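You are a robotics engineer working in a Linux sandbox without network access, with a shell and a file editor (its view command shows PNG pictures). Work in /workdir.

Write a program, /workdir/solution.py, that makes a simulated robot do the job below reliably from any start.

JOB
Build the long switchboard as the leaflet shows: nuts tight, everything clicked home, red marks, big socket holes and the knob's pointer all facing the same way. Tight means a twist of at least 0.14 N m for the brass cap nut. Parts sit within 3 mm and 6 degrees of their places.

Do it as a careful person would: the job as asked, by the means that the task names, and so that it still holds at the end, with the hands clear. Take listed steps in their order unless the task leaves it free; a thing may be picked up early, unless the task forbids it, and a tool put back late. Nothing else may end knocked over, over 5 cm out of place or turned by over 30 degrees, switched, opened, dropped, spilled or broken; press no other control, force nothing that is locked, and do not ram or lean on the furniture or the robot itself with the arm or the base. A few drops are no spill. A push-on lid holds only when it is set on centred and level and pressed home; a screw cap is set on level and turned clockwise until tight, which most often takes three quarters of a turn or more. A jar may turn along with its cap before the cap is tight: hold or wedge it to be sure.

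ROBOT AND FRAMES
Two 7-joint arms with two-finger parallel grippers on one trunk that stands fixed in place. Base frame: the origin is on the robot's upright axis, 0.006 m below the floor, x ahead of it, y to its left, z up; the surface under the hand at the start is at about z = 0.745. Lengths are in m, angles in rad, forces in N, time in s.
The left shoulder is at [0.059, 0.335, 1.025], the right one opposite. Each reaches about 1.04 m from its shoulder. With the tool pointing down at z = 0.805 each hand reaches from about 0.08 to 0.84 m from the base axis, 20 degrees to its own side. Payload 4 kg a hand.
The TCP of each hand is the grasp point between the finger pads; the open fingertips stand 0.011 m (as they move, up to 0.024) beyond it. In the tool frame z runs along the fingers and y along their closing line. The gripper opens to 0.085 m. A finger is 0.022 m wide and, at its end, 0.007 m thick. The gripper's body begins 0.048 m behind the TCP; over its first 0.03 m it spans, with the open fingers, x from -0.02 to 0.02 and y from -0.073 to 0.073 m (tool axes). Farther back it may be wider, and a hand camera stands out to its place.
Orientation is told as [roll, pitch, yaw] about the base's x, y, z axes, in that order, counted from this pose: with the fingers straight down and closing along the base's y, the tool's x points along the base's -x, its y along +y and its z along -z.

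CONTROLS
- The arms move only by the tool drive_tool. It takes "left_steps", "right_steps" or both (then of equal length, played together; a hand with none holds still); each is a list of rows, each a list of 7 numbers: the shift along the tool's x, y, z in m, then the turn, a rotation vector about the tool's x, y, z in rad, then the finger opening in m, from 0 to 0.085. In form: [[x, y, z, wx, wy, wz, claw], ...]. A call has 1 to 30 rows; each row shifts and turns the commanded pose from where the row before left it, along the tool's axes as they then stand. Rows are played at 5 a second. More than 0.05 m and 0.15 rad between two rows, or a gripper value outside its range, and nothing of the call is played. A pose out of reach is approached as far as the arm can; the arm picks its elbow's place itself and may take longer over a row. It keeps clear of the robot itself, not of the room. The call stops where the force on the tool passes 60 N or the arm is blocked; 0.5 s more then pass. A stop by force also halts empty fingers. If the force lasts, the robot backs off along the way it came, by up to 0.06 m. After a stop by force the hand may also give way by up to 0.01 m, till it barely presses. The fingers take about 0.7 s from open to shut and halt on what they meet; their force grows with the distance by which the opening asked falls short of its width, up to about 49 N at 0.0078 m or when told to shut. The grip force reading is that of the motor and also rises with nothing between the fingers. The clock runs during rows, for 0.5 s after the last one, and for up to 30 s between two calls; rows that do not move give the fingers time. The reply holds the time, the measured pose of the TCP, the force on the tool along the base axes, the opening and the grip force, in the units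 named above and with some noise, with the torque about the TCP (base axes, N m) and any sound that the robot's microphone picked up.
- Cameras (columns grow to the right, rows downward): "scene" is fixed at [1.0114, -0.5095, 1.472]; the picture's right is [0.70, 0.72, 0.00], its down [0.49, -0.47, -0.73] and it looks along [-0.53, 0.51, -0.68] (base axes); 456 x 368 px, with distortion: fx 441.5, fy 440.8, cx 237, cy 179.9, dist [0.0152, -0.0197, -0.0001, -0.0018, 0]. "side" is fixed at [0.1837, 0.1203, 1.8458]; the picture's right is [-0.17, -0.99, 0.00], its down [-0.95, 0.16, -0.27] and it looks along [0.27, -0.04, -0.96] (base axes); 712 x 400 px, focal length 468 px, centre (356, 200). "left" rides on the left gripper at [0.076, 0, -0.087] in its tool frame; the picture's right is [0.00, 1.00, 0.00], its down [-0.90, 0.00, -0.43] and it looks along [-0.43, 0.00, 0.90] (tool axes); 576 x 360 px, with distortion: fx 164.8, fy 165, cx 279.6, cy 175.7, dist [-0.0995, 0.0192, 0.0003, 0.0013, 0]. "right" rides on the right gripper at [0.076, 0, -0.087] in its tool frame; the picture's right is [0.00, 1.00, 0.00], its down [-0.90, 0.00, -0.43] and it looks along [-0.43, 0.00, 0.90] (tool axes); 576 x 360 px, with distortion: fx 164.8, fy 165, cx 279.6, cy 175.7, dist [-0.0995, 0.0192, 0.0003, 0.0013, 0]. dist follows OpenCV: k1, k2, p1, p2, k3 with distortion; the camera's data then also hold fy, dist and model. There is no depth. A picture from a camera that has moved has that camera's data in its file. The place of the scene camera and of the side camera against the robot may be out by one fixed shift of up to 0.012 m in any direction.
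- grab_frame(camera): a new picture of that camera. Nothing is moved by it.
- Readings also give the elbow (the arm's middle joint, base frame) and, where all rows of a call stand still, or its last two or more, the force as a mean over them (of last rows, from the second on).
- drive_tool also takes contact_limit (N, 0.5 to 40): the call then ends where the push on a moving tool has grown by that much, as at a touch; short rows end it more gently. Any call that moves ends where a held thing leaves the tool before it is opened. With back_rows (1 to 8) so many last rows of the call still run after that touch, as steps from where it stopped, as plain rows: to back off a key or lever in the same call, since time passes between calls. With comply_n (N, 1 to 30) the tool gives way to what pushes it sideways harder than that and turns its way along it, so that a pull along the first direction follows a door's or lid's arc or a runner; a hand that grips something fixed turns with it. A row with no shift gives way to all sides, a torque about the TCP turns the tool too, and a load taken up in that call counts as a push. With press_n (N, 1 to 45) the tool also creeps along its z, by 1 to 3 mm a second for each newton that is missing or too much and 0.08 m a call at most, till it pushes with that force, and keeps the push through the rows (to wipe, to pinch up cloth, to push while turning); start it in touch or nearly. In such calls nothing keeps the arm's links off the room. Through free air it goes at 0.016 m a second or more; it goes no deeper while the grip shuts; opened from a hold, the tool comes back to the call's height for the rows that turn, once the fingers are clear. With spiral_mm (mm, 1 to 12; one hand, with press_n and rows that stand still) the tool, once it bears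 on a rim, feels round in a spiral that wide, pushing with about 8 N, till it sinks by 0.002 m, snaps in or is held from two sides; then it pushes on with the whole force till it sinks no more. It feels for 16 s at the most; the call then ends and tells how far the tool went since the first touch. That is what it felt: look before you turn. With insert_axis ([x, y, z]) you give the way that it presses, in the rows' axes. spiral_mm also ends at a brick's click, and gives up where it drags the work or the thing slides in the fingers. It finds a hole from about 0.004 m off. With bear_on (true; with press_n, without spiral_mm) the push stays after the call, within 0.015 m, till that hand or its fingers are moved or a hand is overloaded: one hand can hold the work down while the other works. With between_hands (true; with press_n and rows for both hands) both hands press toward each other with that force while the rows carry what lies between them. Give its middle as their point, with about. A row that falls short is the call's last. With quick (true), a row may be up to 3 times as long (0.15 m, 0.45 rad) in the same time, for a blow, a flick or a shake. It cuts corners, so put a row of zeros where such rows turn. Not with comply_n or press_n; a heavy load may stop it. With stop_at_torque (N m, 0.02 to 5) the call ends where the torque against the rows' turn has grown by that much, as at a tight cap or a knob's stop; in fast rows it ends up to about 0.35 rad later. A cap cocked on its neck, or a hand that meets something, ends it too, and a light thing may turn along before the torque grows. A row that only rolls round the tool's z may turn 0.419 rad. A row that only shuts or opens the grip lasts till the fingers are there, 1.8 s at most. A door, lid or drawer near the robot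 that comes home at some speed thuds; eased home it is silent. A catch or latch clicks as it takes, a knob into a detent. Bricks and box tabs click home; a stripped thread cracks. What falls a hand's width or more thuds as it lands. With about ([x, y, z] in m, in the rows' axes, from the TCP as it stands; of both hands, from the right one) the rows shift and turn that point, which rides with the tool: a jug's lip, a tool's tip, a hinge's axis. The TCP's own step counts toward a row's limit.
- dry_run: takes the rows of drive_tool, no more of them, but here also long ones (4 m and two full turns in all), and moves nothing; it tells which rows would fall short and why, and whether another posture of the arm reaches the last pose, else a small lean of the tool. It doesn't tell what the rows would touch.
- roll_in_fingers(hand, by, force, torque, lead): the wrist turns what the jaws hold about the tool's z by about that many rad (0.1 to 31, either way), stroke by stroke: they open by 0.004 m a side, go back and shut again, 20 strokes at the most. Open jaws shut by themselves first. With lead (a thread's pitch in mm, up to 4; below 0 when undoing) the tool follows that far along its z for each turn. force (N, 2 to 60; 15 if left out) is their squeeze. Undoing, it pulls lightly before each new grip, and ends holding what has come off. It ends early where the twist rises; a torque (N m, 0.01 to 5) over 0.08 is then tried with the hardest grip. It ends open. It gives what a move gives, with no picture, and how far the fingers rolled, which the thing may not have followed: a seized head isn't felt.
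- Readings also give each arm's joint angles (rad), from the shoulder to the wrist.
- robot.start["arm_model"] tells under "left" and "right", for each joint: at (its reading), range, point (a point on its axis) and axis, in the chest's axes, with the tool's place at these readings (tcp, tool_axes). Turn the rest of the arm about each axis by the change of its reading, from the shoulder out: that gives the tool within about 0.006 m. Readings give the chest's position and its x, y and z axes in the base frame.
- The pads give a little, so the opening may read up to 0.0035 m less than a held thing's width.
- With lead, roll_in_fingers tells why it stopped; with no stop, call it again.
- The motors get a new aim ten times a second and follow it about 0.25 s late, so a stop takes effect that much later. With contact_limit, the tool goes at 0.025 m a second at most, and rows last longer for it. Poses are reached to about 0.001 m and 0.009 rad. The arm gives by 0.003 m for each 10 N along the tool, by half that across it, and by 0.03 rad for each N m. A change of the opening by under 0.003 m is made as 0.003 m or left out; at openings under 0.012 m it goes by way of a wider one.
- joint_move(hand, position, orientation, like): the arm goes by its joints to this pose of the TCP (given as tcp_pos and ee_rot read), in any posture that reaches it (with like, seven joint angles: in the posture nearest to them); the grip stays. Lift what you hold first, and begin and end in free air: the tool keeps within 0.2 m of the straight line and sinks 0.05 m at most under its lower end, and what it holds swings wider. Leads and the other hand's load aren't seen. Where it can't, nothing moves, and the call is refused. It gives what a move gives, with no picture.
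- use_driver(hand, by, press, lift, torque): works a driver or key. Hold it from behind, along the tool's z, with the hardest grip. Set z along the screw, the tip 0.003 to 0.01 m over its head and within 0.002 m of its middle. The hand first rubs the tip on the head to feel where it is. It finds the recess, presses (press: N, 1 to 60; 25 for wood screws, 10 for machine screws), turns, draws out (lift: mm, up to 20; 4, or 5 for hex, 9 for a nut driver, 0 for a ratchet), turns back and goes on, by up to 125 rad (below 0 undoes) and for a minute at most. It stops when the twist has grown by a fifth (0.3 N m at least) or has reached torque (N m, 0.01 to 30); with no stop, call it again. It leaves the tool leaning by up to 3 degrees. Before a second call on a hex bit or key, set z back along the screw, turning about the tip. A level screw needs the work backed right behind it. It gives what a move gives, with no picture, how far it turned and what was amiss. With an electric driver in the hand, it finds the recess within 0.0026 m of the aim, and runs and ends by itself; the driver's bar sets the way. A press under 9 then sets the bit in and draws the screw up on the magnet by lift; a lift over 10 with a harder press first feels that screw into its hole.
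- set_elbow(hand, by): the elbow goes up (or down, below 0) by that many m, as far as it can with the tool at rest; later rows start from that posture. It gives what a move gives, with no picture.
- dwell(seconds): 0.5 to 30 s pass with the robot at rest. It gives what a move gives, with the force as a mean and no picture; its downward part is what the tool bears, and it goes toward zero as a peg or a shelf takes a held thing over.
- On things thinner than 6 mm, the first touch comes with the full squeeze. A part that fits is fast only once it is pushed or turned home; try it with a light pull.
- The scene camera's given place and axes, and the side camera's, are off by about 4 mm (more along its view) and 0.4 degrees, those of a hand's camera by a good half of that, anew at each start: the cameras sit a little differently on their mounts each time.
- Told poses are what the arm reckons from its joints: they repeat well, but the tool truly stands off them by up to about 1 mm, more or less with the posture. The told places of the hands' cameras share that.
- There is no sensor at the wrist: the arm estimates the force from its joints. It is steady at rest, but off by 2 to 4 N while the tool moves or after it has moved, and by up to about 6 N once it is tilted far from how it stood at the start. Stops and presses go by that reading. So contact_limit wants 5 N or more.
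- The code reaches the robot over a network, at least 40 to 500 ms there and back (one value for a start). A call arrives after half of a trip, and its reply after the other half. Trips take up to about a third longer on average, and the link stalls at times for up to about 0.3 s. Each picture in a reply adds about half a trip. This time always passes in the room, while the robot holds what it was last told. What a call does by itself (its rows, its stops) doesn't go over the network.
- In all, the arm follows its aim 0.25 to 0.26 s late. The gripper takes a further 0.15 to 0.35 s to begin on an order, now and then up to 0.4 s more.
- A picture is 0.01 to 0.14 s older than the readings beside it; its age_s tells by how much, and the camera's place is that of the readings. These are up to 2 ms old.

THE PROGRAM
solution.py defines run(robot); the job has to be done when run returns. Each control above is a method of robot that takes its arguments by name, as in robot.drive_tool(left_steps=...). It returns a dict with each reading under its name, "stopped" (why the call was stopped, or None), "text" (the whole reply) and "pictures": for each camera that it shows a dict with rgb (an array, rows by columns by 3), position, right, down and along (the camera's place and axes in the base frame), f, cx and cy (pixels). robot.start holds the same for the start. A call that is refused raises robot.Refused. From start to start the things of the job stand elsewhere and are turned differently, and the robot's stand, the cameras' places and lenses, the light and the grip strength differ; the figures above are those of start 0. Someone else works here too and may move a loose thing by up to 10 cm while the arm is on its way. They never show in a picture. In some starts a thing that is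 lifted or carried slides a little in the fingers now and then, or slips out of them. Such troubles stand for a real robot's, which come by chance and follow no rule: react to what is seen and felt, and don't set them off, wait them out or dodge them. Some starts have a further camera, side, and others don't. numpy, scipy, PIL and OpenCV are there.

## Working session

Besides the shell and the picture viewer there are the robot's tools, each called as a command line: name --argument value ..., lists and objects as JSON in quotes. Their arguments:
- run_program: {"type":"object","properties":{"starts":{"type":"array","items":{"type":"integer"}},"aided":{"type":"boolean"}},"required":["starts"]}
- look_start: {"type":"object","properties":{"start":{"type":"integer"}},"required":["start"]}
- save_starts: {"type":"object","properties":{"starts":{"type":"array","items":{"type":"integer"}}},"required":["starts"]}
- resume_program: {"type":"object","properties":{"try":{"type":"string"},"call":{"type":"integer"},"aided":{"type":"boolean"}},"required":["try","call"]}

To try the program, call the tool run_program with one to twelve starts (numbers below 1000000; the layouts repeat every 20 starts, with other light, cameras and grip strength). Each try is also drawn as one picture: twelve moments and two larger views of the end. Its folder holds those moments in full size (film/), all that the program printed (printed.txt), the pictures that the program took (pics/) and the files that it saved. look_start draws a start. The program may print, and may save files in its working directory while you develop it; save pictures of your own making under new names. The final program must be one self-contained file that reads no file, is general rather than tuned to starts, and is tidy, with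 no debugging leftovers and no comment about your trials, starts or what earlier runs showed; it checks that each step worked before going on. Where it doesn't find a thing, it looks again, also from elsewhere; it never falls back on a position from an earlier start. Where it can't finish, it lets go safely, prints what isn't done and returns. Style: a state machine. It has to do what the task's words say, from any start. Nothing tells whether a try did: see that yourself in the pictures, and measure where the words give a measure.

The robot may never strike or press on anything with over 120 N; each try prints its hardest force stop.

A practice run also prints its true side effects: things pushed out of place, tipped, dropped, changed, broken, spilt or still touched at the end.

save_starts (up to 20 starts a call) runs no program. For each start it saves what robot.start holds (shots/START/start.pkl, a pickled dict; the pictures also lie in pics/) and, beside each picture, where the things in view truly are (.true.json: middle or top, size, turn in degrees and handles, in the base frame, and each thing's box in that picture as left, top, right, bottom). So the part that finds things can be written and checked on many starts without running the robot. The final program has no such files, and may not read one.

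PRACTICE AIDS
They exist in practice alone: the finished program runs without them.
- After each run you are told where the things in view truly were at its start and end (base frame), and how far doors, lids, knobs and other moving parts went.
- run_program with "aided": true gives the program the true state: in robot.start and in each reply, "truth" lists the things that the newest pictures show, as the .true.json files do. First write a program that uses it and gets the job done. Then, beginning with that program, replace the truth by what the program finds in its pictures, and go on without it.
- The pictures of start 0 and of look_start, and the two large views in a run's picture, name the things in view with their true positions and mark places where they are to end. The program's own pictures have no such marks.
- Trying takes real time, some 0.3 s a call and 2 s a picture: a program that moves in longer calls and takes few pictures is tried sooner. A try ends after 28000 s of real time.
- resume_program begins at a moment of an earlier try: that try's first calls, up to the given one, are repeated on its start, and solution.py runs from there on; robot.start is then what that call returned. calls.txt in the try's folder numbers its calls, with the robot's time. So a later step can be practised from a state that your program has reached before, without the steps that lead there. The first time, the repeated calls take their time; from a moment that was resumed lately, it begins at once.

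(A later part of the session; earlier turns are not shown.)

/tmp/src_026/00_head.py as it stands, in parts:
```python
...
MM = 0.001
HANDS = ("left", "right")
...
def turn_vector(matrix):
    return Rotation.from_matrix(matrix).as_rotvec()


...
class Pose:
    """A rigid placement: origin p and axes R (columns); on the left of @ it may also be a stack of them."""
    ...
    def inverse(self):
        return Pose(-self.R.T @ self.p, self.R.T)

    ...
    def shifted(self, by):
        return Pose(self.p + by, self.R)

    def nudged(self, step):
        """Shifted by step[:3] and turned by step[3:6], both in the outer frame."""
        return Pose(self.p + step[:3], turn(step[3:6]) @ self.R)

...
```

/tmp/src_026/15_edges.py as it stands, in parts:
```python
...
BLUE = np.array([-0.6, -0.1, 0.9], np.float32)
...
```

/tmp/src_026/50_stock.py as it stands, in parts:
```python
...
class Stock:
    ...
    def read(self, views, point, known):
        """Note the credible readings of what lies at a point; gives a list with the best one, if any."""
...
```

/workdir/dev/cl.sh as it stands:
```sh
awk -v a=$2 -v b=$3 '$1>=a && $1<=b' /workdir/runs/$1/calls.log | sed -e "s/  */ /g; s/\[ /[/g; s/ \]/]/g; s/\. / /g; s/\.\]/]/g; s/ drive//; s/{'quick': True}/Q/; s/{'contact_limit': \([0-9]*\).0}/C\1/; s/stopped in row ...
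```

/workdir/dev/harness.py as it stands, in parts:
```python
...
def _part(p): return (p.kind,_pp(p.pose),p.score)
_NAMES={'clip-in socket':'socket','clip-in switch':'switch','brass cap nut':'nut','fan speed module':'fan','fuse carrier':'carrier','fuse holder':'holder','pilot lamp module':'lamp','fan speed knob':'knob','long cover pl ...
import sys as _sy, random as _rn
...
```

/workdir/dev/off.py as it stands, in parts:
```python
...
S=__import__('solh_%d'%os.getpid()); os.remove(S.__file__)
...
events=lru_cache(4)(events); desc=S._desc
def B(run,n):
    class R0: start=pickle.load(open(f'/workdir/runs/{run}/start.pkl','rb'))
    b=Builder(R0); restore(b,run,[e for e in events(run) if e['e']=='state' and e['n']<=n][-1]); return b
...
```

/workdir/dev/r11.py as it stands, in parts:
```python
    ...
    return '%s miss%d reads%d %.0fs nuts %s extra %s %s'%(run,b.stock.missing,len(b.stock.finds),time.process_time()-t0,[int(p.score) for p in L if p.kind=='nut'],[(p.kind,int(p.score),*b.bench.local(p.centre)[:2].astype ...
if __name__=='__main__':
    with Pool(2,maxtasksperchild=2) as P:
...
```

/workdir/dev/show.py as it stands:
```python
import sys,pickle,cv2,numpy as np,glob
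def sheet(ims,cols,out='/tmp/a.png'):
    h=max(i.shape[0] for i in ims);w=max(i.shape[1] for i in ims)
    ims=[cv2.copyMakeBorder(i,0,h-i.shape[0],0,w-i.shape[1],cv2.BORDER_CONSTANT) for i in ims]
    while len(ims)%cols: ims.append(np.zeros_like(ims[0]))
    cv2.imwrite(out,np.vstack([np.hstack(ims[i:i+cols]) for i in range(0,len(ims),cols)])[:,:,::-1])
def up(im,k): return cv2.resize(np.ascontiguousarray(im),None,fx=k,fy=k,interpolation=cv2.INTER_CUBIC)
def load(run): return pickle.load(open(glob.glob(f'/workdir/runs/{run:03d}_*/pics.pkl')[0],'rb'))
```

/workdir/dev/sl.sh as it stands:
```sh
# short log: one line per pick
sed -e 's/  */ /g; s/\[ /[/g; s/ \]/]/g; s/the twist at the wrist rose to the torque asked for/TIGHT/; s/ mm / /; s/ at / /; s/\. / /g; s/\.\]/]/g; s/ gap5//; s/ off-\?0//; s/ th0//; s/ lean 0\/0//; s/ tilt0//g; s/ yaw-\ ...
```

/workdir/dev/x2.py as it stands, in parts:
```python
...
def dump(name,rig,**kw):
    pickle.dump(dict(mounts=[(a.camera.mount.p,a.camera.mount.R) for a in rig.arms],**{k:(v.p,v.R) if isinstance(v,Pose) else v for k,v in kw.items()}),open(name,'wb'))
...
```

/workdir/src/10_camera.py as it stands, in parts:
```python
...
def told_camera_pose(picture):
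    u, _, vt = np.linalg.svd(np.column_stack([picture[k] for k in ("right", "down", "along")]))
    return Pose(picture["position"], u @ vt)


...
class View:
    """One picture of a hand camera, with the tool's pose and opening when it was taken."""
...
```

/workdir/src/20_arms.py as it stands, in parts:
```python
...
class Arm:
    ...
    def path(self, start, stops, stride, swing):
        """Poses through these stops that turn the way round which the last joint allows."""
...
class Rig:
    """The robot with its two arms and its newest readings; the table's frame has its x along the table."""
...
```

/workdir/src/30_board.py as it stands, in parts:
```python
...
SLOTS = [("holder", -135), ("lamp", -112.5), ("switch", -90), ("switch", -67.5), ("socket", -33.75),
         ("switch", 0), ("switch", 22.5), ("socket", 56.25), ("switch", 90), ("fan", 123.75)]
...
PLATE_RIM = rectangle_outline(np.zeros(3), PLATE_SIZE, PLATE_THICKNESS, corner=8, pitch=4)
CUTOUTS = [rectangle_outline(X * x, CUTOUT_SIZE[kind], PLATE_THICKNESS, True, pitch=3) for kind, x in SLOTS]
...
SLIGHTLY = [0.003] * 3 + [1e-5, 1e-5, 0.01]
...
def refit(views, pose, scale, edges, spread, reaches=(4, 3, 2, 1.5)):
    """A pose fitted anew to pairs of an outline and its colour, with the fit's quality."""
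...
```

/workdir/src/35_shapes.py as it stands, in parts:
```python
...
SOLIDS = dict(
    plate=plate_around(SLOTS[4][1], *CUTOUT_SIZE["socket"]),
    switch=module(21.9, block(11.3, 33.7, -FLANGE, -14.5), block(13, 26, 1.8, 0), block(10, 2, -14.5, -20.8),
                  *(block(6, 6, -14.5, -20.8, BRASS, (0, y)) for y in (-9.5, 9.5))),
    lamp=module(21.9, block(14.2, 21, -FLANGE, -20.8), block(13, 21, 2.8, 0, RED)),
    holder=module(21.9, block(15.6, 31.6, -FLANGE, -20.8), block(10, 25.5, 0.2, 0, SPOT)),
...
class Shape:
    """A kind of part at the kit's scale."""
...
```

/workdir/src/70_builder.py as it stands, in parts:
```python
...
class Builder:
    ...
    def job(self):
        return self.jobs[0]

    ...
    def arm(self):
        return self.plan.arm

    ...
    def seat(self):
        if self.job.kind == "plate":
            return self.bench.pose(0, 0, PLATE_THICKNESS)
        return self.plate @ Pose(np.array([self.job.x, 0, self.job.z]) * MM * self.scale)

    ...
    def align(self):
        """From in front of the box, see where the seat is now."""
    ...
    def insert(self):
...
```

```bash
cd /workdir && sh dev/sl.sh 028_start12 | grep 'CALIB\|switch +0\|switch +22' | cut -c1-250; cat src/45_recognise.py
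```

```text
 !! CALIBRATE @4 the pictures of it do not agree
@4 46s CALIBRATE k1.273 missing None cpu 1 MB 111 |touch 0.6|touch 0.5
@40 122s CALIBRATE k0.972 missing 14 cpu 2 MB 124 
@540 1167s switch +0 [-60 -96 -36] t70 sc708 l set c19 w53 d4 th52 lean 18/52 -> [-60 -125] <[-0.8 -0.6 -0.6] yaw0 tilt70>
@566 1207s switch +0 [-62 -126 -31] sc1450 l FIT c2 w53 d4 <[-0.9 0 -1.7]>|!! INSERT @589 it slipped out of the fingers
@593 1244s switch +0 [-2 3 16] t160 sc963 r set c41 w33 off6 d0 th135 lean 41/35 -> [295 -98] t100 <[2.9 0.6 11.4] yaw4 tilt20>|!! PICK @603 the fingers closed to 25 instead of 33 mm
@616 1280s switch +0 [-1 2 16] t157 sc1059 r set c41 w33 off6 d0 th142 lean 31/43 -> [295 -128] t100 <[3.4 0.4 11.3] yaw5 tilt21>|!! PICK @627 the fingers closed to 25 instead of 33 mm
@637 1309s switch +0 [1 -1 12] t23 sc958 l FIT c21 w53 off6 d0 th15 lean 17/15 <[-0.6 -3.5 -0.1] yaw4 tilt22>|!! PICK @648 the fingers closed to 40 instead of 53 mm
@662 1345s switch +0 [-1 4 16] t158 sc1003 r set c44 w33 off-6 d-0 th135 lean 34/35 -> [295 -98] t100 <[3.1 1.5 10.8] yaw-175 tilt18>|!! PICK @672 the fingers closed to 25 instead of 33 mm
@684 1382s switch +0 [0 4 16] t164 sc1034 r set c44 w33 off-6 d-0 th135 lean 43/35 -> [295 -98] t100 <[3.1 -1.2 11.5] yaw-179 tilt16>|!! PICK @696 the fingers closed to 25 instead of 33 mm
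@708 1417s switch +0 [-0 4 16] t158 sc1090 l set c43 w33 off-6 d0 th142 lean 25/43 -> [-5 -92] t100 <[3 1.1 11.1] yaw5 tilt16>|!! PICK @719 the fingers closed to 25 instead of 33 mm
@732 1453s switch +0 [-1 3 15] t159 sc1020 l set c44 w33 off6 d0 th142 lean 27/43 -> [-5 -122] t100 <[2.5 1.7 10.3] yaw4 tilt16>|!! PICK @743 the fingers closed to 25 instead of 33 mm
@754 1490s switch +22 [-384 7 -31] t9 sc1366 l FIT c16 w53 off-6 d2 th8 lean 2/8 <[0.4 -0.7 -1.1] yaw-0 tilt11>|hold <[-0.1 0.1 -2.2] yaw-0 tilt2>|in 4.1|touch 15.2|!! FASTEN @785 it is not in its seat|touch 15.1|!! FASTEN @798 it is not in its seat
@804 1561s switch +22 [22 -1 9] t180 sc822 r set c41 w33 off6 d0 th135 lean 45/35 -> [295 -98] t100 <[-0.9 0.4 13.6] yaw-1>|!! PICK @816 the fingers closed to 25 instead of 33 mm
@830 1598s switch +22 [23 -0 10] t163 sc827 l set c37 w33 off6 d0 th142 lean 20/43 -> [-5 -122] t100 <[0.2 -1.6 14.5]>|!! PICK @842 it slipped out of the fingers
@857 1636s switch +22 [22 1 9] t176 sc804 r set c46 w33 off-6 d0 th135 lean 41/35 -> [295 -98] t100 <[-0.3 0.6 13.3]>|snap None|!! PICK @869 the fingers closed to 0 instead of 33 mm
@882 1675s switch +22 [22 1 9] t180 sc801 r set c52 w33 off-6 d2 th180 -> [300 -95] t180 <[0.6 -0.9 14]>|!! PICK @895 the fingers closed to 0 instead of 33 mm
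@906 1706s switch +22 [23 0 9] t180 sc805 l set c49 w33 off-6 d-0 th150 lean 30/50 -> [-5 -92] t100 <[-0.1 -1.7 14.2]>|!! PICK @917 the fingers closed to 25 instead of 33 mm
@931 1744s switch +22 [24 1 9] t171 sc739 l set c38 w33 off6 d0 th142 lean 29/43 -> [-5 -122] t100 <[0.5 -3.3 14.5]>|!! PICK @943 it slipped out of the fingers
@1320 2317s FINISH k0.972 missing 0 cpu 113 MB 221 ['switch +0 mm', 'switch at +22 mm']|
# ---------------------------------------------------------------------------
# Recognising the loose parts
# ---------------------------------------------------------------------------

CROP_SIZE, CROP_PITCH = 144, 0.7 * MM
EDGE_WORTH = 2.0
ANY_WAY = np.diag([MM, MM, MM, 0.06, 0.06, 0.06])
NO_TILTING = ANY_WAY[[0, 1, 2, 5]]


def axes_along(z, hint):
    x = unit(np.cross(hint, z))
    return np.column_stack([x, np.cross(z, x), z])


def attitudes(ups, step):
    """Rotations that turn each of these directions of a part upward, each with many turns about the upright."""
    return np.array([[spin(Z, degrees) @ axes_along(up, Y).T for degrees in range(0, 360, step)] for up in ups])


ANY_ATTITUDES = attitudes(spread_directions(80), 20)
REST_ATTITUDES = {kind: attitudes([spin(Y, tilt) @ Z for tilt in (*tilts, -tilts[1])], 10) for kind, tilts in RESTS.items()}
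ROUND_ATTITUDES = np.array([spin(Z, degrees) @ spin(X, tilt) for tilt, step in
                            ((0, 360), (45, 45), (90, 20), (135, 45), (180, 360)) for degrees in range(0, 360, step)])


class Crop:
    """The surroundings of a point, as one view would show them if it looked straight at that point."""

    def __init__(self, bench, view, point, others=()):
        self.eye = Pose(view.eye.p, axes_along(unit(point - view.eye.p), view.eye.R[:, 1]))
        self.focal = np.float32(np.linalg.norm(point - view.eye.p) / CROP_PITCH)
        across, down = np.meshgrid(*[np.arange(CROP_SIZE) - CROP_SIZE / 2] * 2)
        rays = unit(np.dstack([across, down, 0 * down + self.focal])) @ self.eye.R.T
        pixels = view.project(self.eye.p + rays)
        self.rgb = sample(view.rgb, pixels)
        free = np.uint8(~bench.hides(self.eye.p, rays, point))
        for other in others:
            corners = self.eye.inverse(other.corners)
            cv2.fillConvexPoly(free, hull(corners[:, :2] * self.focal / corners[:, 2:] + CROP_SIZE / 2), 0)
        valid = free * sample(view.unmasked(3), pixels)
        light, yellow, red = view.camera.tones(self.rgb)
        window = cv2.getStructuringElement(cv2.MORPH_ELLIPSE, (21, 21))
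        spot = ramp(cv2.morphologyEx(light, cv2.MORPH_BLACKHAT, window), 0.03, 0.3)
        blush = cv2.morphologyEx(cv2.GaussianBlur(red, (0, 0), 1), cv2.MORPH_TOPHAT, window)
        tint = 1.3 * blush / (cv2.dilate(blush, window) + 0.1)
        hoop = cv2.circle(np.zeros((15, 15), np.uint8), (7, 7), 7, 1)
        hole = ramp(cv2.erode(light, hoop) - cv2.erode(light, None), 0.03, 0.35)
        paints = [(sample(layer, pixels) / 100 - 1) * valid for layer in bench.evidence(view)]
        self.paints = np.vstack(paints + [(mark - 0.3) * valid for mark in (spot, tint, hole)]).astype(np.float32)
        self.blurred = cv2.GaussianBlur(self.paints, (0, 0), 3)
        slopes = [cv2.Scharr(tone, -1, 1, 0) + 1j * cv2.Scharr(tone, -1, 0, 1) for tone in (np.exp(light / 2) * 2, yellow)]
        energy = cv2.GaussianBlur(sum(np.abs(slope) ** 2 for slope in slopes), (0, 0), 2.5)
        grain = sum(slope ** 2 for slope in slopes) / (energy + 1.0) / 2 * valid
        self.grain = np.dstack([grain.real, grain.imag]).astype(np.float32)

    def pixels(self, p, R, points):
        placed = (R.reshape(-1, 3) @ points).reshape(len(R), 3, -1) + p[..., None]
        zoom = self.focal / placed[:, 2]
        return [np.clip(placed[:, i] * zoom + CROP_SIZE / 2, 0, CROP_SIZE - 1) for i in (0, 1)]

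    def score(self, samples, p, R, sharp):
        """How many square mm speak for each pose; p and R hold groups of poses that lie close together."""
        groups = p.shape[:2]
        layers = np.repeat(samples.looks(np.float32(R[:, 0, 2])), groups[1], 0)
        p, R = np.float32(self.eye.inverse(p)).reshape(-1, 3), np.float32(self.eye.R.T @ R).reshape(-1, 3, 3)
        toward = -np.einsum("hij,hi->hj", R, unit(p))
        line = np.argmax(toward[::groups[1]] @ SIGHT_LINES.T, 1)
        across, down = self.pixels(p, R, samples.points)
        found = cv2.remap(self.paints if sharp else self.blurred, across, down + layers * CROP_SIZE, cv2.INTER_LINEAR)
        total = (found * np.minimum(toward @ samples.normals, 1)).reshape(*groups, -1) @ samples.areas[line, :, None]
        if sharp:
            grain = cv2.remap(self.grain, *self.pixels(p, R, samples.edge_points), cv2.INTER_LINEAR)
            a, b = R[:, 0] @ samples.tangents, R[:, 1] @ samples.tangents
            along = ((b * b - a * a) * grain[..., 0] - 2 * a * b * grain[..., 1]) / np.sqrt(a * a + b * b + 1e-3)
            total += EDGE_WORTH * along.reshape(*groups, -1) @ samples.lengths[line, :, None]
        return total[..., 0]


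@dataclass(eq=False)
class Part:
    """A part as it was last seen."""
    shape: Shape
    pose: Pose
    score: float = 0.0

    @property
    def kind(self):
        return self.shape.kind

    @property
    def centre(self):
        return self.pose(self.shape.centre)

    @property
    def corners(self):
        return self.pose(self.shape.corners)


def best_views(bench, views, point, count):
    """Near views that show a point with room around it, from directions as different as may be."""
    around = point + np.vstack([ring(8) * 0.025, ring(4) * 0.008])
    worth = np.array([np.mean(view.shows(view.project(around)) & ~bench.hides(view.eye.p, unit(around - view.eye.p), point)) ** 3
                      * unit(view.eye.inverse(point))[2] / np.linalg.norm(view.eye.p - point) for view in views])
    lines = unit([view.eye.p - point for view in views])
    chosen = []
    while len(chosen) < count and worth.max() > 0.7:
        chosen.append(views[worth.argmax()])
        worth *= ramp(np.linalg.norm(lines - lines[worth.argmax()], axis=1), 0, 0.5)
    return chosen


class Matcher:
    """Finds the pose of a shape that best explains some crops and lets it rest on the bench."""

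    def __init__(self, bench, crops, shape):
        self.bench, self.crops, self.shape = bench, crops, shape

    def off_rest(self, R):
        """By how many degrees these attitudes are tilted beyond the nearest natural one."""
        beyond = np.degrees(np.arccos(np.clip(R[..., 2, 2:], -1, 1))) - RESTS[self.shape.kind]
        return np.take_along_axis(beyond, np.abs(beyond).argmin(-1)[..., None], -1)[..., 0]

    def doubt(self, p, R, sharp):
        """What speaks against poses whatever the pictures show."""
        frame = np.swapaxes(R @ self.shape.coarse.edge_points, -1, -2) + p[..., None, :]
        askew = np.minimum(np.abs(self.off_rest(R)), 10) * (4 if self.shape.kind in ROUND else 2)
        return 30 * np.clip(self.bench.unrest(frame) - 2, 0, 12) + sharp * askew

    def rate(self, p, R, sharp):
        samples = self.shape.fine if sharp else self.shape.coarse
        return np.average([crop.score(samples, p, R, sharp) for crop in self.crops], 0,
                          [crop.focal ** -1.5 for crop in self.crops])

    def climb(self, p, R, strides, sharp, freedom=ANY_WAY):
        """Improve many poses of the shape's centre at once, in strides of so many mm; the best comes first."""
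        count = len(freedom)
        probes = np.vstack([np.zeros(count), np.eye(count), -np.eye(count)])
        p, each = np.broadcast_to(p, (len(R), 3)), np.arange(len(R))
        for stride in strides:
            def trial(steps):
                steps = stride * steps @ freedom
                turns = turn(steps[..., 3:].reshape(-1, 3)).reshape(len(steps), -1, 3, 3)
                moved = p[:, None] + steps[..., :3], turns @ R[:, None]
                return *moved, self.rate(*moved, sharp) - self.doubt(*moved, sharp)

            scores = trial(probes[None])[2]
            here, ahead, behind = np.split(scores, [1, 1 + count], 1)
            leap = (ahead - behind) / np.maximum(2 * (2 * here - ahead - behind), np.abs(ahead - behind) / 1.5 + 1e-6)
            moved_p, moved_R, scores = trial(np.stack([0 * leap, leap, leap / 2, probes[scores.argmax(1)]], 1))
            best = scores.argmax(1)
            p, R, scores = moved_p[each, best], moved_R[each, best], scores[each, best]
        order = np.argsort(-scores)
        return p[order], R[order], scores[order]

    def sweep(self, point, choices, count, freedom):
        """Climb from the best turn about the upright of each of the likeliest ways to lie."""
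        R = choices.reshape(-1, 1, 3, 3)
        scores = self.rate(np.broadcast_to(point, R.shape[:3]), R, False).reshape(choices.shape[:2])
        ups = np.argsort(-scores.max(1))[:count]
        return self.climb(point, choices[ups, scores[ups].argmax(1)], (3, 3, 2), False, freedom)

    def rough(self, point):
        """The likeliest poses near a point, both askew and at rest on level ground, and the best score."""
        for _ in range(2):
            p, R, scores = self.sweep(point, ANY_ATTITUDES, 20, ANY_WAY)
            point = p[0]
        rest_p, rest_R, _ = self.sweep(point, REST_ATTITUDES[self.shape.kind], 4, NO_TILTING)
        return np.vstack([p, rest_p]), np.vstack([R, rest_R]), scores[0]

    def exact(self, p, R):
        """The part that fits best, starting from rough poses and trying its look-alike sides too."""
        if self.shape.kind in ROUND:
            p, R = p[0], ROUND_ATTITUDES
        p, R, _ = self.climb(p, R, (1.5, 1), True, NO_TILTING)
        p, R, _ = self.climb(p[:10], R[:10], (1.5, 1.5, 1), True)
        if self.shape.kind == "knob":
            sides = [spin(Y, over) @ spin(Z, degrees) for over in (0, 180) for degrees in range(0, 360, 20)]
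            p, R, _ = self.climb(p[0], R[0] @ sides, (1.5, 1), True)
        p, R, scores = self.climb(np.vstack([p[:2], p[:2]]), np.vstack([R[:2], R[:2] @ spin(Z, 180)]),
                                  (1, 0.7, 0.5, 0.5, 0.3), True)
        beyond = self.off_rest(R[0])
        R = spin(unit(np.cross(R[0, :, 2], Z)), beyond * (abs(beyond) < 4)) @ R[0]
        return Part(self.shape, Pose(p[0] - R @ self.shape.centre, R), float(scores[0]))


def along_pointer(views, knob):
    """A knob's pose turned the last few degrees, so that its y runs along the red line on its top."""
    xs, ys = np.meshgrid(np.linspace(-4, 4, 33), np.linspace(3.5, 11.5, 33))
    strip, total, weights = knob.pose(np.dstack([xs, ys, 0 * xs]) * knob.shape.size), 0, 1
    for view in views:
        pixels, way = view.project(strip), view.eye.p - knob.pose.p
        if degrees_between(way, knob.pose.R[:, 2]) < 60 and view.shows(pixels).all():
            green = sample(np.float32(view.rgb[..., 1]), pixels)
            line = np.maximum(np.minimum(green[:, :1], green[:, -1:]) - green, 0.01) ** 1.5
            slope = np.polyfit(ys[:, 0], np.average(xs, 1, line), 1, w=line.sum(1))[0]
            total, weights = total + np.clip(slope, -0.15, 0.15) / (way @ way) ** 2, weights + 1 / (way @ way) ** 2
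    return knob.pose @ Pose(R=turn(-Z * total / weights))
```

```bash
cd /workdir/dev && cat > k3.py <<'EOF'
from off import *
import re as _re
for pre in sys.argv[1:]:
  for d in sorted(glob.glob(f'/workdir/runs/{pre}_start*')):
    run=os.path.basename(d); E=events(run)
    st=[e for e in E if e['e']=='state' and e['jobs'] and e['jobs'][0]['kind']=='knob']
    ins=[e for e in st if e['state']=='INSERT']
    if not ins: continue
    i=ins[-1]; Vs=[e for e in E if e['e']=='view' and e['truth']]
    def T(e,name): return ([t for t in e['truth'] if t['name']==name]+[None])[0]
    v0=[e for e in Vs if e['n']<=i['n']][-1]; after=[e for e in Vs if e['n']>i['n'] and T(e,'fan speed knob') and T(e,'long cover plate') and T(e,'fan speed module')]
    b=B(run,i['n']); tool=told_camera_pose(v0['pic'])@b.arm.camera.told_mount.inverse
    yw=lambda P: np.degrees(np.arctan2(P.R[1,0],P.R[0,0]))
    if not after or not T(v0,'fan speed knob'): print(run,'?'); continue
    a=after[-1]; py=T(a,'long cover plate')['yaw']
    L=[l for l in os.popen(f'sh sl.sh {run}').read().split('\n') if 'knob' in l and 'FIT' in l][-1]
    print(run[4:].replace('start',pre+'/'),b.arm.name[0],'hold %.1f plate %.1f fan %.1f FINAL %.1f'%(T(v0,'fan speed knob')['yaw']-yw(tool@b.hold),yw(b.plate)-py,T(a,'fan speed module')['yaw']-py,T(a,'fan speed knob')['yaw']-py),' '.join(_re.findall(r' th\d+',L)),L[L.index('|in'):])
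EOF
python k3.py 023 025 028; sh cl.sh 028_start3 1040 1056
```

```text
023/20 r hold -0.2 plate -0.3 fan 0.0 FINAL 1.0  |in 10.6 s-0.1|touch 1.9|snap 45
023/26 r hold 0.3 plate 0.5 fan 0.0 FINAL 1.0  |in 0.6|touch 1.6|snap 35
023/30 r hold 0.1 plate 0.4 fan 0.0 FINAL 0.0  th8 |in 13.7 s3.1|touch 3.5|snap 35
023/31 r hold 0.3 plate -0.4 fan 0.0 FINAL 1.0  th8 |in 1.2|touch 0.0|snap 35
023/32 r hold -0.7 plate -0.1 fan 0.0 FINAL -1.0  |in 9.8 s-0.4|touch 0.0|snap 25
023/34 r hold -0.3 plate 0.1 fan 0.0 FINAL 0.0  |in 10.6 s0.5|touch 1.6|snap 35
023/35 r hold 0.2 plate 0.6 fan 1.0 FINAL 1.0  |in 12.3 s1.6|touch 2.1|snap 35
023/37 r hold -0.8 plate 0.4 fan 0.0 FINAL 0.0  |in 1.3|touch 1.5|snap 25
023/38 r hold -0.4 plate -0.5 fan 0.0 FINAL 1.0  |in 11.9 s1.9|touch 3.2|snap 25
023/39 r hold -0.5 plate 0.5 fan 0.0 FINAL -1.0  |in 0.6|touch 1.4|snap 25
023/5 r hold 0.2 plate 0.2 fan 0.0 FINAL -1.0  |in 12.9 s2.5|touch 3.6|snap 25
025/41 r hold -0.6 plate 0.3 fan 0.0 FINAL 0.0  |in -0.0|touch 0.5|snap 25
025/43 r hold 0.2 plate -0.3 fan 0.0 FINAL -1.0  |in 1.3|touch 1.2|snap 35
025/45 r hold -0.1 plate 0.2 fan 0.0 FINAL 0.0  |in 1.2|touch 1.3|snap 25
025/47 r hold 0.7 plate -0.0 fan 0.0 FINAL 1.0  |in 13.7 s3.2|touch 2.5|snap 25
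025/48 r hold -0.0 plate -0.3 fan 0.0 FINAL -2.0  th8 |in 1.8|touch 1.5|snap 25
025/49 r hold -0.6 plate 0.4 fan 0.0 FINAL -1.0  |in 0.8|touch 1.0|snap 25
025/50 r hold -0.2 plate -0.5 fan 0.0 FINAL 0.0  th8 |in 10.9 s0.7|touch 2.7|snap 45
025/53 r hold 0.8 plate 0.3 fan 0.0 FINAL 1.0  |in 0.6|touch 1.1|snap 25
025/54 r hold 0.4 plate -0.3 fan 0.0 FINAL 0.0  |in 9.3 s-0.5|touch 0.4|snap 35
025/55 r hold 0.2 plate 0.6 fan 1.0 FINAL 1.0  |in 11.8 s1.3|touch 2.3|snap 35
025/57 r hold -0.2 plate 0.2 fan 0.0 FINAL -1.0  |in 1.3|touch 1.4|snap 35
025/59 r hold -0.3 plate 0.3 fan 0.0 FINAL 0.0  |in 2.2|touch 2.8|snap 35
028/1 r hold 0.6 plate 0.2 fan 1.0 FINAL 4.0  |in 10.0 s0.4|touch 0.7|snap 25
028/11 r hold -0.3 plate 0.2 fan 0.0 FINAL -3.0  th8 |in 2.2|touch -0.3|snap 35
028/12 r hold 0.4 plate -0.3 fan 0.0 FINAL 0.0  |in 11.6 s1.4|touch 1.7|snap 35
028/2 r hold 0.6 plate 0.3 fan 0.0 FINAL 0.0  |in 0.7|touch 2.1|snap 25
028/3 l hold -1.7 plate -0.1 fan 0.0 FINAL -6.0  |in 10.9 s0.7|touch 1.8|snap 25
028/6 r hold 0.2 plate -0.4 fan 0.0 FINAL -1.0  |in 1.0|touch 1.2|snap 25
028/8 r hold 0.1 plate -0.0 fan 0.0 FINAL 0.0  th8 |in 10.3 s0.3|touch 2.6|snap 35
028/9 r hold 0.6 plate -0.5 fan 0.0 FINAL 0.0  |in 11.3 s1.0|touch 1.4|snap 35
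1040 1872.8 r 3 [421.8 -301 782.8] [0 -0.2 -143.2] w 0.0239 F [-0.6, 0.2, -0.1] room 0.39 
1041 1874.3 r 4 C10 [421.6 -300.8 798.1] [0.1 -0.2 -143.1] w 0.0239 F [-0.3, 0.4, -1.1] room 0.39 
1042 1875.7 r 3 [421.4 -300.4 873.6] [0 -0.2 -143.2] w 0.0239 F [-0.2, 0.4, 0.4] room 0.39 
1043 1877.8 r 7 [398 -70.1 873.3] [-0.2 0.1 -168.5] w 0.0239 F [1.3, -0.4, 0.4] room 0.50 
1044 1879.0 r 2 [398.2 -70.9 873.5] [-0.2 0.1 -168.5] w 0.0239 F [1.3, -0.5, 0.4] room 0.50 
1046 1880.8 r 4 [501.3 -60.6 873.2] [0.3 0.3 -169] w 0.0239 F [-1.4, -2.5, 1.6] room 0.53 
1047 1882.0 r 2 [500.4 -59.7 867.4] [0.3 0.3 -169] w 0.0239 F [0.0, -1.1, 1.0] room 0.53 
1048 1884.1 r 7 C6 [500.7 -60 846.4] [-0.1 0.1 -169] w 0.0239 F [0.7, -1.0, 0.6] room 0.53 
1049 1885.8 r 3 [500.7 -60.2 846.3] [-0.1 0.1 -169] w 0.034 F [0.7, -1.0, 0.7] room 0.53 
1050 1887.0 r 2 [500.6 -59.9 871.4] [-0.2 0.1 -169] w 0.034 F [0.9, 0.9, -0.7] room 0.52 
1051 1888.7 r 3 [500.7 -60 871.3] [-0.1 0.1 -169] w 0.0 F [0.9, 0.9, -0.6] room 0.52 
1052 1891.9 r 12 [500.1 -59.5 872.6] [0.2 -11.9 120] w 0.0 F [0.6, -2.0, -1.2] room 0.53 
1053 1894.6 r 8 C6 [500.6 -60.6 853.2] [0.2 -11.9 120.1] w 0.0 F [-0.2, 0.6, 1.2] room 0.54 TOUCH
1054 1896.2 r 4 [500.6 -60.5 853.2] [0.2 -11.9 120.1] w 0.0 F [-0.2, 0.4, 1.1] room 0.54 
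1055 1898.1 r 3 [502.6 -60.9 857.1] [-0.4 -11.7 120] w 0.0352 F [-0.9, -3.8, 7.0] room 0.54 
1056 1899.2 r 2 [503.2 -64.4 877.6] [0.1 -11.9 120.1] w 0.0348 F [0.3, -1.2, -1.5] room 0.53 
```

```bash
cd /workdir/dev && cat > k4.py <<'EOF'
from off import *
import collections
out=collections.defaultdict(list)
for pre in sys.argv[1:]:
  for d in sorted(glob.glob(f'/workdir/runs/{pre}_start*')):
    run=os.path.basename(d); E=events(run); Vs=[e for e in E if e['e']=='view' and e['truth']]
    def T(e,name): return ([t for t in e['truth'] if t['name']==name]+[None])[0]
    for i in [e for e in E if e['e']=='state' and e['state']=='INSERT' and e['jobs'][0]['kind']!='plate']:
        v=[e for e in Vs if e['n']<=i['n'] and T(e,'long cover plate')][-1]; P=Pose(*i['plate'])
        err=(P.p-T(v,'long cover plate')['centre'])@P.R*1e3-[0,0,1.5]; out[i['jobs'][0]['kind']].append(err)
        if np.abs(err[:2]).max()>2.2: print(run,i['n'],i['jobs'][0]['kind'],i['jobs'][0]['x'],err)
for k,v in out.items(): v=np.array(v); print(k,len(v),v.mean(0),v.std(0),np.abs(v).max(0))
EOF
python k4.py 023 025 028; python - <<'EOF'
import sys; sys.path.insert(0,'/workdir/dev')
from off import *
run='028_start3'
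for e in events(run):
    if e['e']=='view' and 1025<e['n']<1090: print(e['n'],[(np.array(t['centre'])*1e3,t['yaw'],t['tilt']) for t in e['truth'] if 'knob' in t['name']])
b=B(run,1045); print(b.hold.p*1e3,b.seat.p*1e3)
EOF
```

```text
023_start20 749 knob 123.75 [ 0.7  2.9 -1.3]
023_start26 570 lamp -112.5 [-3.7  1.1 -3.4]
023_start30 843 knob 123.75 [-1.3  2.3 -2. ]
023_start32 642 switch 90 [ 2.3  2.3 -1.2]
023_start32 753 fan 123.75 [-0.7  3.  -2.4]
023_start35 427 switch -67.5 [-2.4  1.8 -2.5]
023_start35 632 holder -135 [-2.2  1.4 -3.3]
023_start35 669 lamp -112.5 [-3.4  2.2 -3.3]
023_start36 590 holder -135 [-2.3  1.8 -3.2]
023_start36 628 lamp -112.5 [-2.8  1.7 -3.3]
023_start38 534 holder -135 [-2.3  1.3 -3.5]
023_start38 573 lamp -112.5 [-2.3  1.2 -3.4]
023_start5 828 knob 123.75 [-1.2  2.4 -2.5]
025_start41 389 socket 56.25 [-0.2 -2.3  1.1]
025_start41 497 switch 0 [ 1.2 -2.4  1.5]
025_start41 545 switch 22.5 [-0.1 -2.4  1.2]
025_start45 665 lamp -112.5 [-2.6  2.7 -3.2]
025_start47 126 nut 163 [-2.3  0.3  0. ]
025_start47 443 switch 22.5 [-1.2 -3.   1.8]
025_start47 682 fan 123.75 [-2.9  2.3 -4.6]
025_start47 721 knob 123.75 [-2.9  4.2 -2.1]
025_start47 790 carrier -135 [-2.3  2.4 -4.2]
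025_start50 813 lamp -112.5 [-1.9  2.2 -3.8]
025_start53 520 holder -135 [-2.3  1.5 -2.7]
025_start54 572 switch 90 [ 2.7  1.4 -1.8]
025_start54 687 fan 123.75 [-0.5  2.9 -3.7]
025_start55 739 knob 123.75 [-0.5  3.7 -1.3]
025_start55 835 carrier -135 [ 0.9  2.6 -2.3]
025_start57 591 lamp -112.5 [-2.6  0.8 -2.6]
025_start59 341 switch -67.5 [-0.6 -2.2  1.1]
025_start59 859 lamp -112.5 [-2.4  0.7 -1.8]
028_start1 944 lamp -112.5 [-2.8  1.7 -2.8]
028_start11 553 switch 0 [ 1.1 -3.   1. ]
028_start11 769 holder -135 [-1.7  2.9 -4.8]
028_start11 843 holder -135 [-2.   2.7 -4.5]
028_start11 883 lamp -112.5 [-2.6  3.9 -5.4]
028_start11 974 lamp -112.5 [-3.1  3.7 -5. ]
028_start12 1168 fan 123.75 [ 0.6  3.2 -4.5]
028_start3 952 fan 123.75 [-0.8  2.9 -2.4]
028_start3 1005 fan 123.75 [ 2.6  1.9 -2.5]
028_start3 1045 knob 123.75 [-4.6  0.8  9.6]
nut 67 [-0.  -0.3 -0.4] [0.6 0.5 0.7] [2.3 2.  2.2]
socket 69 [ 0.1 -0.7  0.2] [0.5 0.7 0.8] [1.6 2.3 2. ]
switch 167 [ 0.1 -0.5 -0.4] [0.7 1.  1.1] [2.7 3.  3.5]
holder 33 [-1.2  1.2 -2.2] [0.8 0.7 1.1] [2.3 2.9 4.8]
lamp 34 [-1.6  1.4 -2.4] [1.2 0.9 1.3] [3.7 3.9 5.4]
fan 33 [ 0.1  1.5 -2.3] [1.3 0.8 1.1] [2.9 3.2 4.8]
knob 33 [-0.4  0.4 -0.3] [1.  1.4 2. ] [4.6 4.2 9.6]
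carrier 31 [ 0.1  0.2 -1. ] [0.9 0.9 1.2] [2.3 2.6 4.2]
1026 [(array([ 421., -300.,  764.]), -63.0, 0)]
1029 [(array([ 421., -300.,  764.]), -63.0, 0)]
1033 [(array([ 421., -300.,  764.]), -63.0, 0)]
1045 [(array([398., -71., 855.]), -89.0, 0)]
1058 [(array([610.,  13., 753.]), 123.0, 0)]
1061 [(array([610.,  13., 753.]), 123.0, 0)]
1075 [(array([610.,  13., 753.]), 123.0, 0)]
1078 [(array([610.,  13., 753.]), 123.0, 0)]
1081 [(array([610.,  13., 753.]), 123.0, 0)]
1088 [(array([610.,  13., 753.]), 123.0, 0)]
[-0.  -0.  12.4] [500.7 -60.  833.1]
```

```bash
cd /workdir/dev && sed -n 1,58p ../src/15_edges.py && cat > a1.py <<'EOF'
"""collect ALIGN cases -> /tmp/align.pkl"""
from off import *
out=[]
for pre in sys.argv[1:]:
  for d in sorted(glob.glob(f'/workdir/runs/{pre}_start*')):
    run=os.path.basename(d); E=events(run); EV=[e for e in E if e['e']=='view']
    F=sorted(glob.glob(f"/workdir/runs/{run}/pics/*.png"),key=lambda f:int(os.path.basename(f).split('_')[0]))[-len(EV):]
    def T(e,name): return ([t for t in e['truth'] or [] if t['name']==name]+[None])[0]
    ref=[e for e in E if e['e']=='state' and e['jobs'] and e['jobs'][0]['kind']=='nut'][0]
    shapes={k:Shape(k,ref['scale']) for k in SOLIDS}; ref0=[e for e in E if e['e']=='state' and 'box' in e][0]
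    for i in [e for e in E if e['e']=='state' and e['state']=='INSERT' and e['jobs'][0]['kind']!='plate']:
        k=max(j for j,e in enumerate(EV) if e['n']<=i['n']); v=EV[k]; job=i['jobs'][0]
        tp=[T(e,'long cover plate') for e in EV[:k+1] if T(e,'long cover plate')][-1]
        c=shapes[job['kind']].corners
        out.append(dict(run=run,n=i['n'],job=job,hand=v['hand'],pic=v['pic'],file=F[k],opening=v['opening'],mount=v['mount'],hold=i['hold'],mid=(c.min(0)+c.max(0))/2,plate=i['plate'],ref=ref['plate'],box0=ref0['box'],scale=ref['scale'],tp=tp,
             parts=[t for t in v['truth'] if S._NAMES.get(t['name'])==job['kind']],fitted=[(p[0],p[1]) for p in i['fitted']]))
pickle.dump(out,open('/tmp/align.pkl','wb')); print(len(out))
EOF
python a1.py 023 025 028
```

```text
# ---------------------------------------------------------------------------
# Fitting known outlines to pictures
# ---------------------------------------------------------------------------

BLUE = np.array([-0.6, -0.1, 0.9], np.float32)
ORANGE = np.array([0.9, 0.1, -0.5], np.float32)
BRIGHT = np.array([0.15, 0.45, 0.4], np.float32)


@dataclass
class Outline:
    """Points along the edges of a flat face, across which one colour mix falls off."""
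    points: np.ndarray
    outward: np.ndarray
    facing: np.ndarray
    wall: np.ndarray

    def __add__(self, other):
        return Outline(*(np.concatenate([a, b]) for a, b in zip(vars(self).values(), vars(other).values())))

    def where(self, keep):
        return Outline(*(a[keep] for a in vars(self).values()))


def level_outline(points, outward, wall, hole):
    """Outline of an upward face (mm); wall is how far the face's side drops at the edge."""
    count = len(points)
    return Outline(np.array(points) * MM, np.array(outward) * (-1.0 if hole else 1.0),
                   np.tile(Z, (count, 1)), np.full(count, wall * MM))


def rectangle_outline(centre, size, wall=0.0, hole=False, corner=1.5, pitch=2.0):
    points, outward = [], []
    for out, along, across, length in ((X, Y, *size), (Y, X, *size[::-1])):
        end = length / 2 - corner
        for t in np.linspace(-end, end, int(2 * end / pitch) + 2):
            for side in (out, -out):
                points.append(centre + side * across / 2 + along * t)
                outward.append(side)
    return level_outline(points, outward, wall, hole)


def ring(count):
    angles = np.arange(count) * 2 * np.pi / count
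    return np.column_stack([np.cos(angles), np.sin(angles), np.zeros(count)])


def circle_outline(centre, diameter, wall=0.0, hole=False):
    outward = ring(max(12, int(2 * diameter)))
    return level_outline(centre + outward * diameter / 2, outward, wall, hole)


@dataclass
class Sight:
    """An outline in one view; place maps the unknowns to its (maybe scaled) pose in the camera's frame."""
    view: View
    outline: Outline
    colour: np.ndarray
467
```

```bash
cd /workdir/dev && cat > a2.py <<'EOF'
from off import *
import collections
C=pickle.load(open('/tmp/align.pkl','rb')); cams={}
def load(c):
    key=c['run'],c['hand']
    if key not in cams:
        class R0: start=pickle.load(open(f"/workdir/runs/{c['run']}/start.pkl",'rb'))
        cams[key]=Rig(R0).arms[HANDS.index(c['hand'])].camera
    cam=cams[key]; cam.mount=Pose(*c['mount'])
    return View(cam,dict(c['pic'],rgb=cv2.imread(c['file'])[...,::-1]),c['opening'])
def edges(c,P):
    filled=[P.inverse(p[1][0])[0]/MM/c['scale'] for p in c['fitted']]
    return sum((cu for cu,(_,x) in zip(CUTOUTS,SLOTS) if not np.isclose(x,filled,atol=10).any()),PLATE_RIM)
def errs(c,v,P):
    held=(v.tool@Pose(*c['hold']))(c['mid']); t=min(c['parts'],key=lambda t:np.linalg.norm(t['centre']-held)); ref=Pose(*c['ref'])
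    eh=(held-t['centre'])@ref.R*1e3; x=X*c['job']['x']*MM*c['scale']
    ep=(P(x)-Pose(c['tp']['centre'],Pose(*c['box0']).R)(x))@ref.R*1e3-[0,0,1.5]
    return ep,eh
def evaluate(variants,groups=(('nut',),('socket',),('switch',),('holder','lamp'),('fan',),('knob',),('carrier',))):
    R=collections.defaultdict(list); K=[]
    for c in C:
        if not c['parts'] or c['run'] in('023_start36','028_start1'): continue
        v=load(c); K.append(c['job']['kind'])
        for name,f in variants.items(): R[name].append(np.r_[errs(c,v,f(c,v))])
    for name,r in R.items():
        r=np.array(r); d=r[:,:2]-r[:,3:5]
        print('%-8s'%name,' '.join('%s %.1f/%.1f'%(g[0][:3],*np.sqrt((d[np.isin(K,g)]**2).mean(0))) for g in groups),'| rms',np.sqrt((d**2).mean(0)).round(2).tolist(),'>2:',(np.linalg.norm(d,axis=1)>2).sum(),'>3:',(np.linalg.norm(d,axis=1)>3).sum(),'abs',np.sqrt((r[:,:3]**2).mean(0)))
    print('hold',' '.join('%s %s%s'%(g[0][:3],r[np.isin(K,g),3:].mean(0),r[np.isin(K,g),3:].std(0)) for g in groups))
    return R,K
def fit(spread,edge=None,reaches=(4,3,2,1.5)): return lambda c,v: refit([v],Pose(*c['ref']),c['scale'],[(edge or edges(c,Pose(*c['ref'])),BLUE)],spread,reaches)[0]
def mix(f,w):
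    def g(c,v):
        P,r=f(c,v),Pose(*c['ref']); return r.nudged(w*np.r_[P.p-r.p,turn_vector(P.R@r.R.T)])
    return g
if __name__=='__main__':
    flat=fit([.003,.003,1e-5,1e-5,1e-5,.01])
    evaluate(dict(used=lambda c,v:Pose(*c['plate']),ref=lambda c,v:Pose(*c['ref']),box0=lambda c,v:Pose(*c['box0']).shifted(Z*.003),free=fit(SLIGHTLY),flat=flat,half=mix(flat,.5),hfree=mix(fit(SLIGHTLY),.5)))
EOF
python a2.py
```

```text
used     nut 0.7/0.7 soc 0.7/1.1 swi 0.8/1.1 hol 1.6/1.6 fan 1.2/1.9 kno 1.2/1.4 car 1.0/1.1 | rms [1.01, 1.22] >2: 82 >3: 17 abs [1.  1.2 1.6]
ref      nut 0.9/1.0 soc 1.0/0.9 swi 1.0/1.0 hol 1.1/1.0 fan 0.9/1.0 kno 1.0/1.1 car 1.0/1.1 | rms [1.01, 1.01] >2: 64 >3: 8 abs [0.8 0.8 0.9]
box0     nut 0.9/0.9 soc 1.0/0.8 swi 1.0/1.0 hol 1.1/0.9 fan 1.0/0.8 kno 1.0/0.9 car 1.0/0.9 | rms [1.02, 0.92] >2: 52 >3: 5 abs [0.8 0.8 0.7]
free     nut 0.7/0.7 soc 0.7/1.0 swi 0.8/1.1 hol 1.5/1.4 fan 1.2/1.7 kno 0.9/0.6 car 0.7/0.8 | rms [0.95, 1.1] >2: 66 >3: 10 abs [0.9 1.1 1.4]
flat     nut 0.7/0.8 soc 0.7/0.8 swi 0.8/0.9 hol 1.0/0.9 fan 1.0/1.3 kno 0.7/0.6 car 0.7/0.9 | rms [0.81, 0.85] >2: 22 >3: 2 abs [0.8 0.8 0.9]
half     nut 0.6/0.8 soc 0.8/0.7 swi 0.8/0.8 hol 0.9/0.8 fan 0.8/0.9 kno 0.7/0.7 car 0.8/0.9 | rms [0.78, 0.81] >2: 22 >3: 0 abs [0.6 0.7 0.9]
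hfree    nut 0.7/0.8 soc 0.8/0.7 swi 0.8/0.9 hol 1.0/0.9 fan 0.8/0.9 kno 0.8/0.7 car 0.8/0.9 | rms [0.81, 0.84] >2: 19 >3: 1 abs [0.6 0.7 1. ]
hold nut [ 0.1 -0.3  0.1][0.6 0.6 0.6] soc [ 0.2 -0.  -0.9][0.7 0.6 0.7] swi [-0.1 -0.1 -1.5][0.7 0.5 0.8] hol [-0.1 -0.1 -1. ][0.8 0.5 0.9] fan [-0.1 -0.  -0.8][0.7 0.5 1. ] kno [ 0.   0.  -0.5][0.6 0.6 0.7] car [-0.1  0.  -1.4][0.7 0.6 0.8]
```

```bash
cd /workdir/dev && cat > a3.py <<'EOF'
from a2 import *
def seq(g,spread,z0=False,dz=0):
    last={}
    def f(c,v):
        r=last.get(c['run'])
        if r is None:
            r=Pose(*c['ref'])
            if z0: r.p[2]=c['box0'][0][2]+.003*c['scale']
            r.p[2]+=dz*MM
        P=refit([v],r,c['scale'],[(edges(c,r),BLUE)],spread)[0]
        last[c['run']]=P=r.nudged(g*np.r_[P.p-r.p,turn_vector(P.R@r.R.T)]); return P
    return f
F=[.003,.003,1e-6,1e-6,1e-6,.01]
evaluate({'1':seq(1,F),'.7':seq(.7,F),'.5':seq(.5,F),'.7z0':seq(.7,F,1),'.7z0+.5':seq(.7,F,1,.5),'.7z0-.5':seq(.7,F,1,-.5),'1z0':seq(1,F,1),'.7noyaw':seq(np.r_[.7,.7,0,0,0,.3],F,1)})
print(np.array([(c['ref'][0][2]-c['tp']['centre'][2]-.0015,c['box0'][0][2]+.0015-c['tp']['centre'][2]) for c in C if c['job']['kind']=='carrier']).T*1e3)
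EOF
python a3.py | cut -c1-200
```

```text
1        nut 0.7/0.8 soc 0.7/0.8 swi 0.8/0.9 hol 1.0/0.8 fan 1.0/1.2 kno 0.7/0.6 car 0.8/0.9 | rms [0.81, 0.85] >2: 21 >3: 2 abs [0.8 0.8 0.9]
.7       nut 0.6/0.7 soc 0.7/0.7 swi 0.8/0.8 hol 0.9/0.8 fan 0.7/1.0 kno 0.5/0.6 car 0.7/0.8 | rms [0.74, 0.8] >2: 13 >3: 0 abs [0.6 0.8 0.9]
.5       nut 0.6/0.8 soc 0.7/0.7 swi 0.8/0.8 hol 0.9/0.9 fan 0.6/0.9 kno 0.6/0.7 car 0.7/0.8 | rms [0.73, 0.8] >2: 11 >3: 0 abs [0.6 0.7 0.9]
.7z0     nut 0.6/0.7 soc 0.7/0.6 swi 0.8/0.7 hol 0.9/0.8 fan 0.7/0.7 kno 0.6/0.7 car 0.7/0.6 | rms [0.75, 0.7] >2: 10 >3: 1 abs [0.6 0.8 0.7]
.7z0+.5  nut 0.6/0.7 soc 0.7/0.7 swi 0.8/0.9 hol 0.8/1.2 fan 0.7/0.8 kno 0.6/0.6 car 0.7/0.7 | rms [0.74, 0.88] >2: 20 >3: 2 abs [0.6 1.  0.5]
.7z0-.5  nut 0.6/0.7 soc 0.7/0.6 swi 0.8/0.7 hol 0.9/0.8 fan 0.7/0.8 kno 0.6/0.8 car 0.6/0.6 | rms [0.77, 0.72] >2: 14 >3: 0 abs [0.7 0.8 1.1]
1z0      nut 0.7/0.8 soc 0.7/0.6 swi 0.9/0.7 hol 1.0/0.8 fan 0.9/0.9 kno 0.7/0.7 car 0.8/0.6 | rms [0.82, 0.74] >2: 17 >3: 1 abs [0.8 0.9 0.7]
.7noyaw  nut 0.6/0.7 soc 0.7/0.6 swi 0.8/0.7 hol 0.9/0.8 fan 0.7/0.7 kno 0.6/0.7 car 0.7/0.6 | rms [0.75, 0.68] >2: 11 >3: 1 abs [0.6 0.8 0.7]
hold nut [ 0.1 -0.3  0.1][0.6 0.6 0.6] soc [ 0.2 -0.  -0.9][0.7 0.6 0.7] swi [-0.1 -0.1 -1.5][0.7 0.5 0.8] hol [-0.1 -0.1 -1. ][0.8 0.5 0.9] fan [-0.1 -0.  -0.8][0.7 0.5 1. ] kno [ 0.   0.  -0.5][0.6 
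[[ 0.2 -1.8 -0.8 -0.6 -0.9 -0.7 -0.   0.7 -0.8 -0.2 -0.9 -0.1 -0.5 -0.7  0.8 -1.4  1.2 -1.2 -0.3 -0.   0.  -0.1 -0.  -0.6 -2.2  0.  -0.9 -2.2  0.5  0.6 -0.6]
 [-0.9 -0.9 -0.6 -0.2 -0.7 -0.  -0.7  0.1 -0.8 -0.2 -0.8 -0.7 -1.1 -0.6 -0.4 -1.1  0.1 -0.4 -0.4 -0.2 -0.5 -0.2  0.  -1.3  1.1 -1.1 -0.4 -1.2  0.   0.  -0.7]]
```

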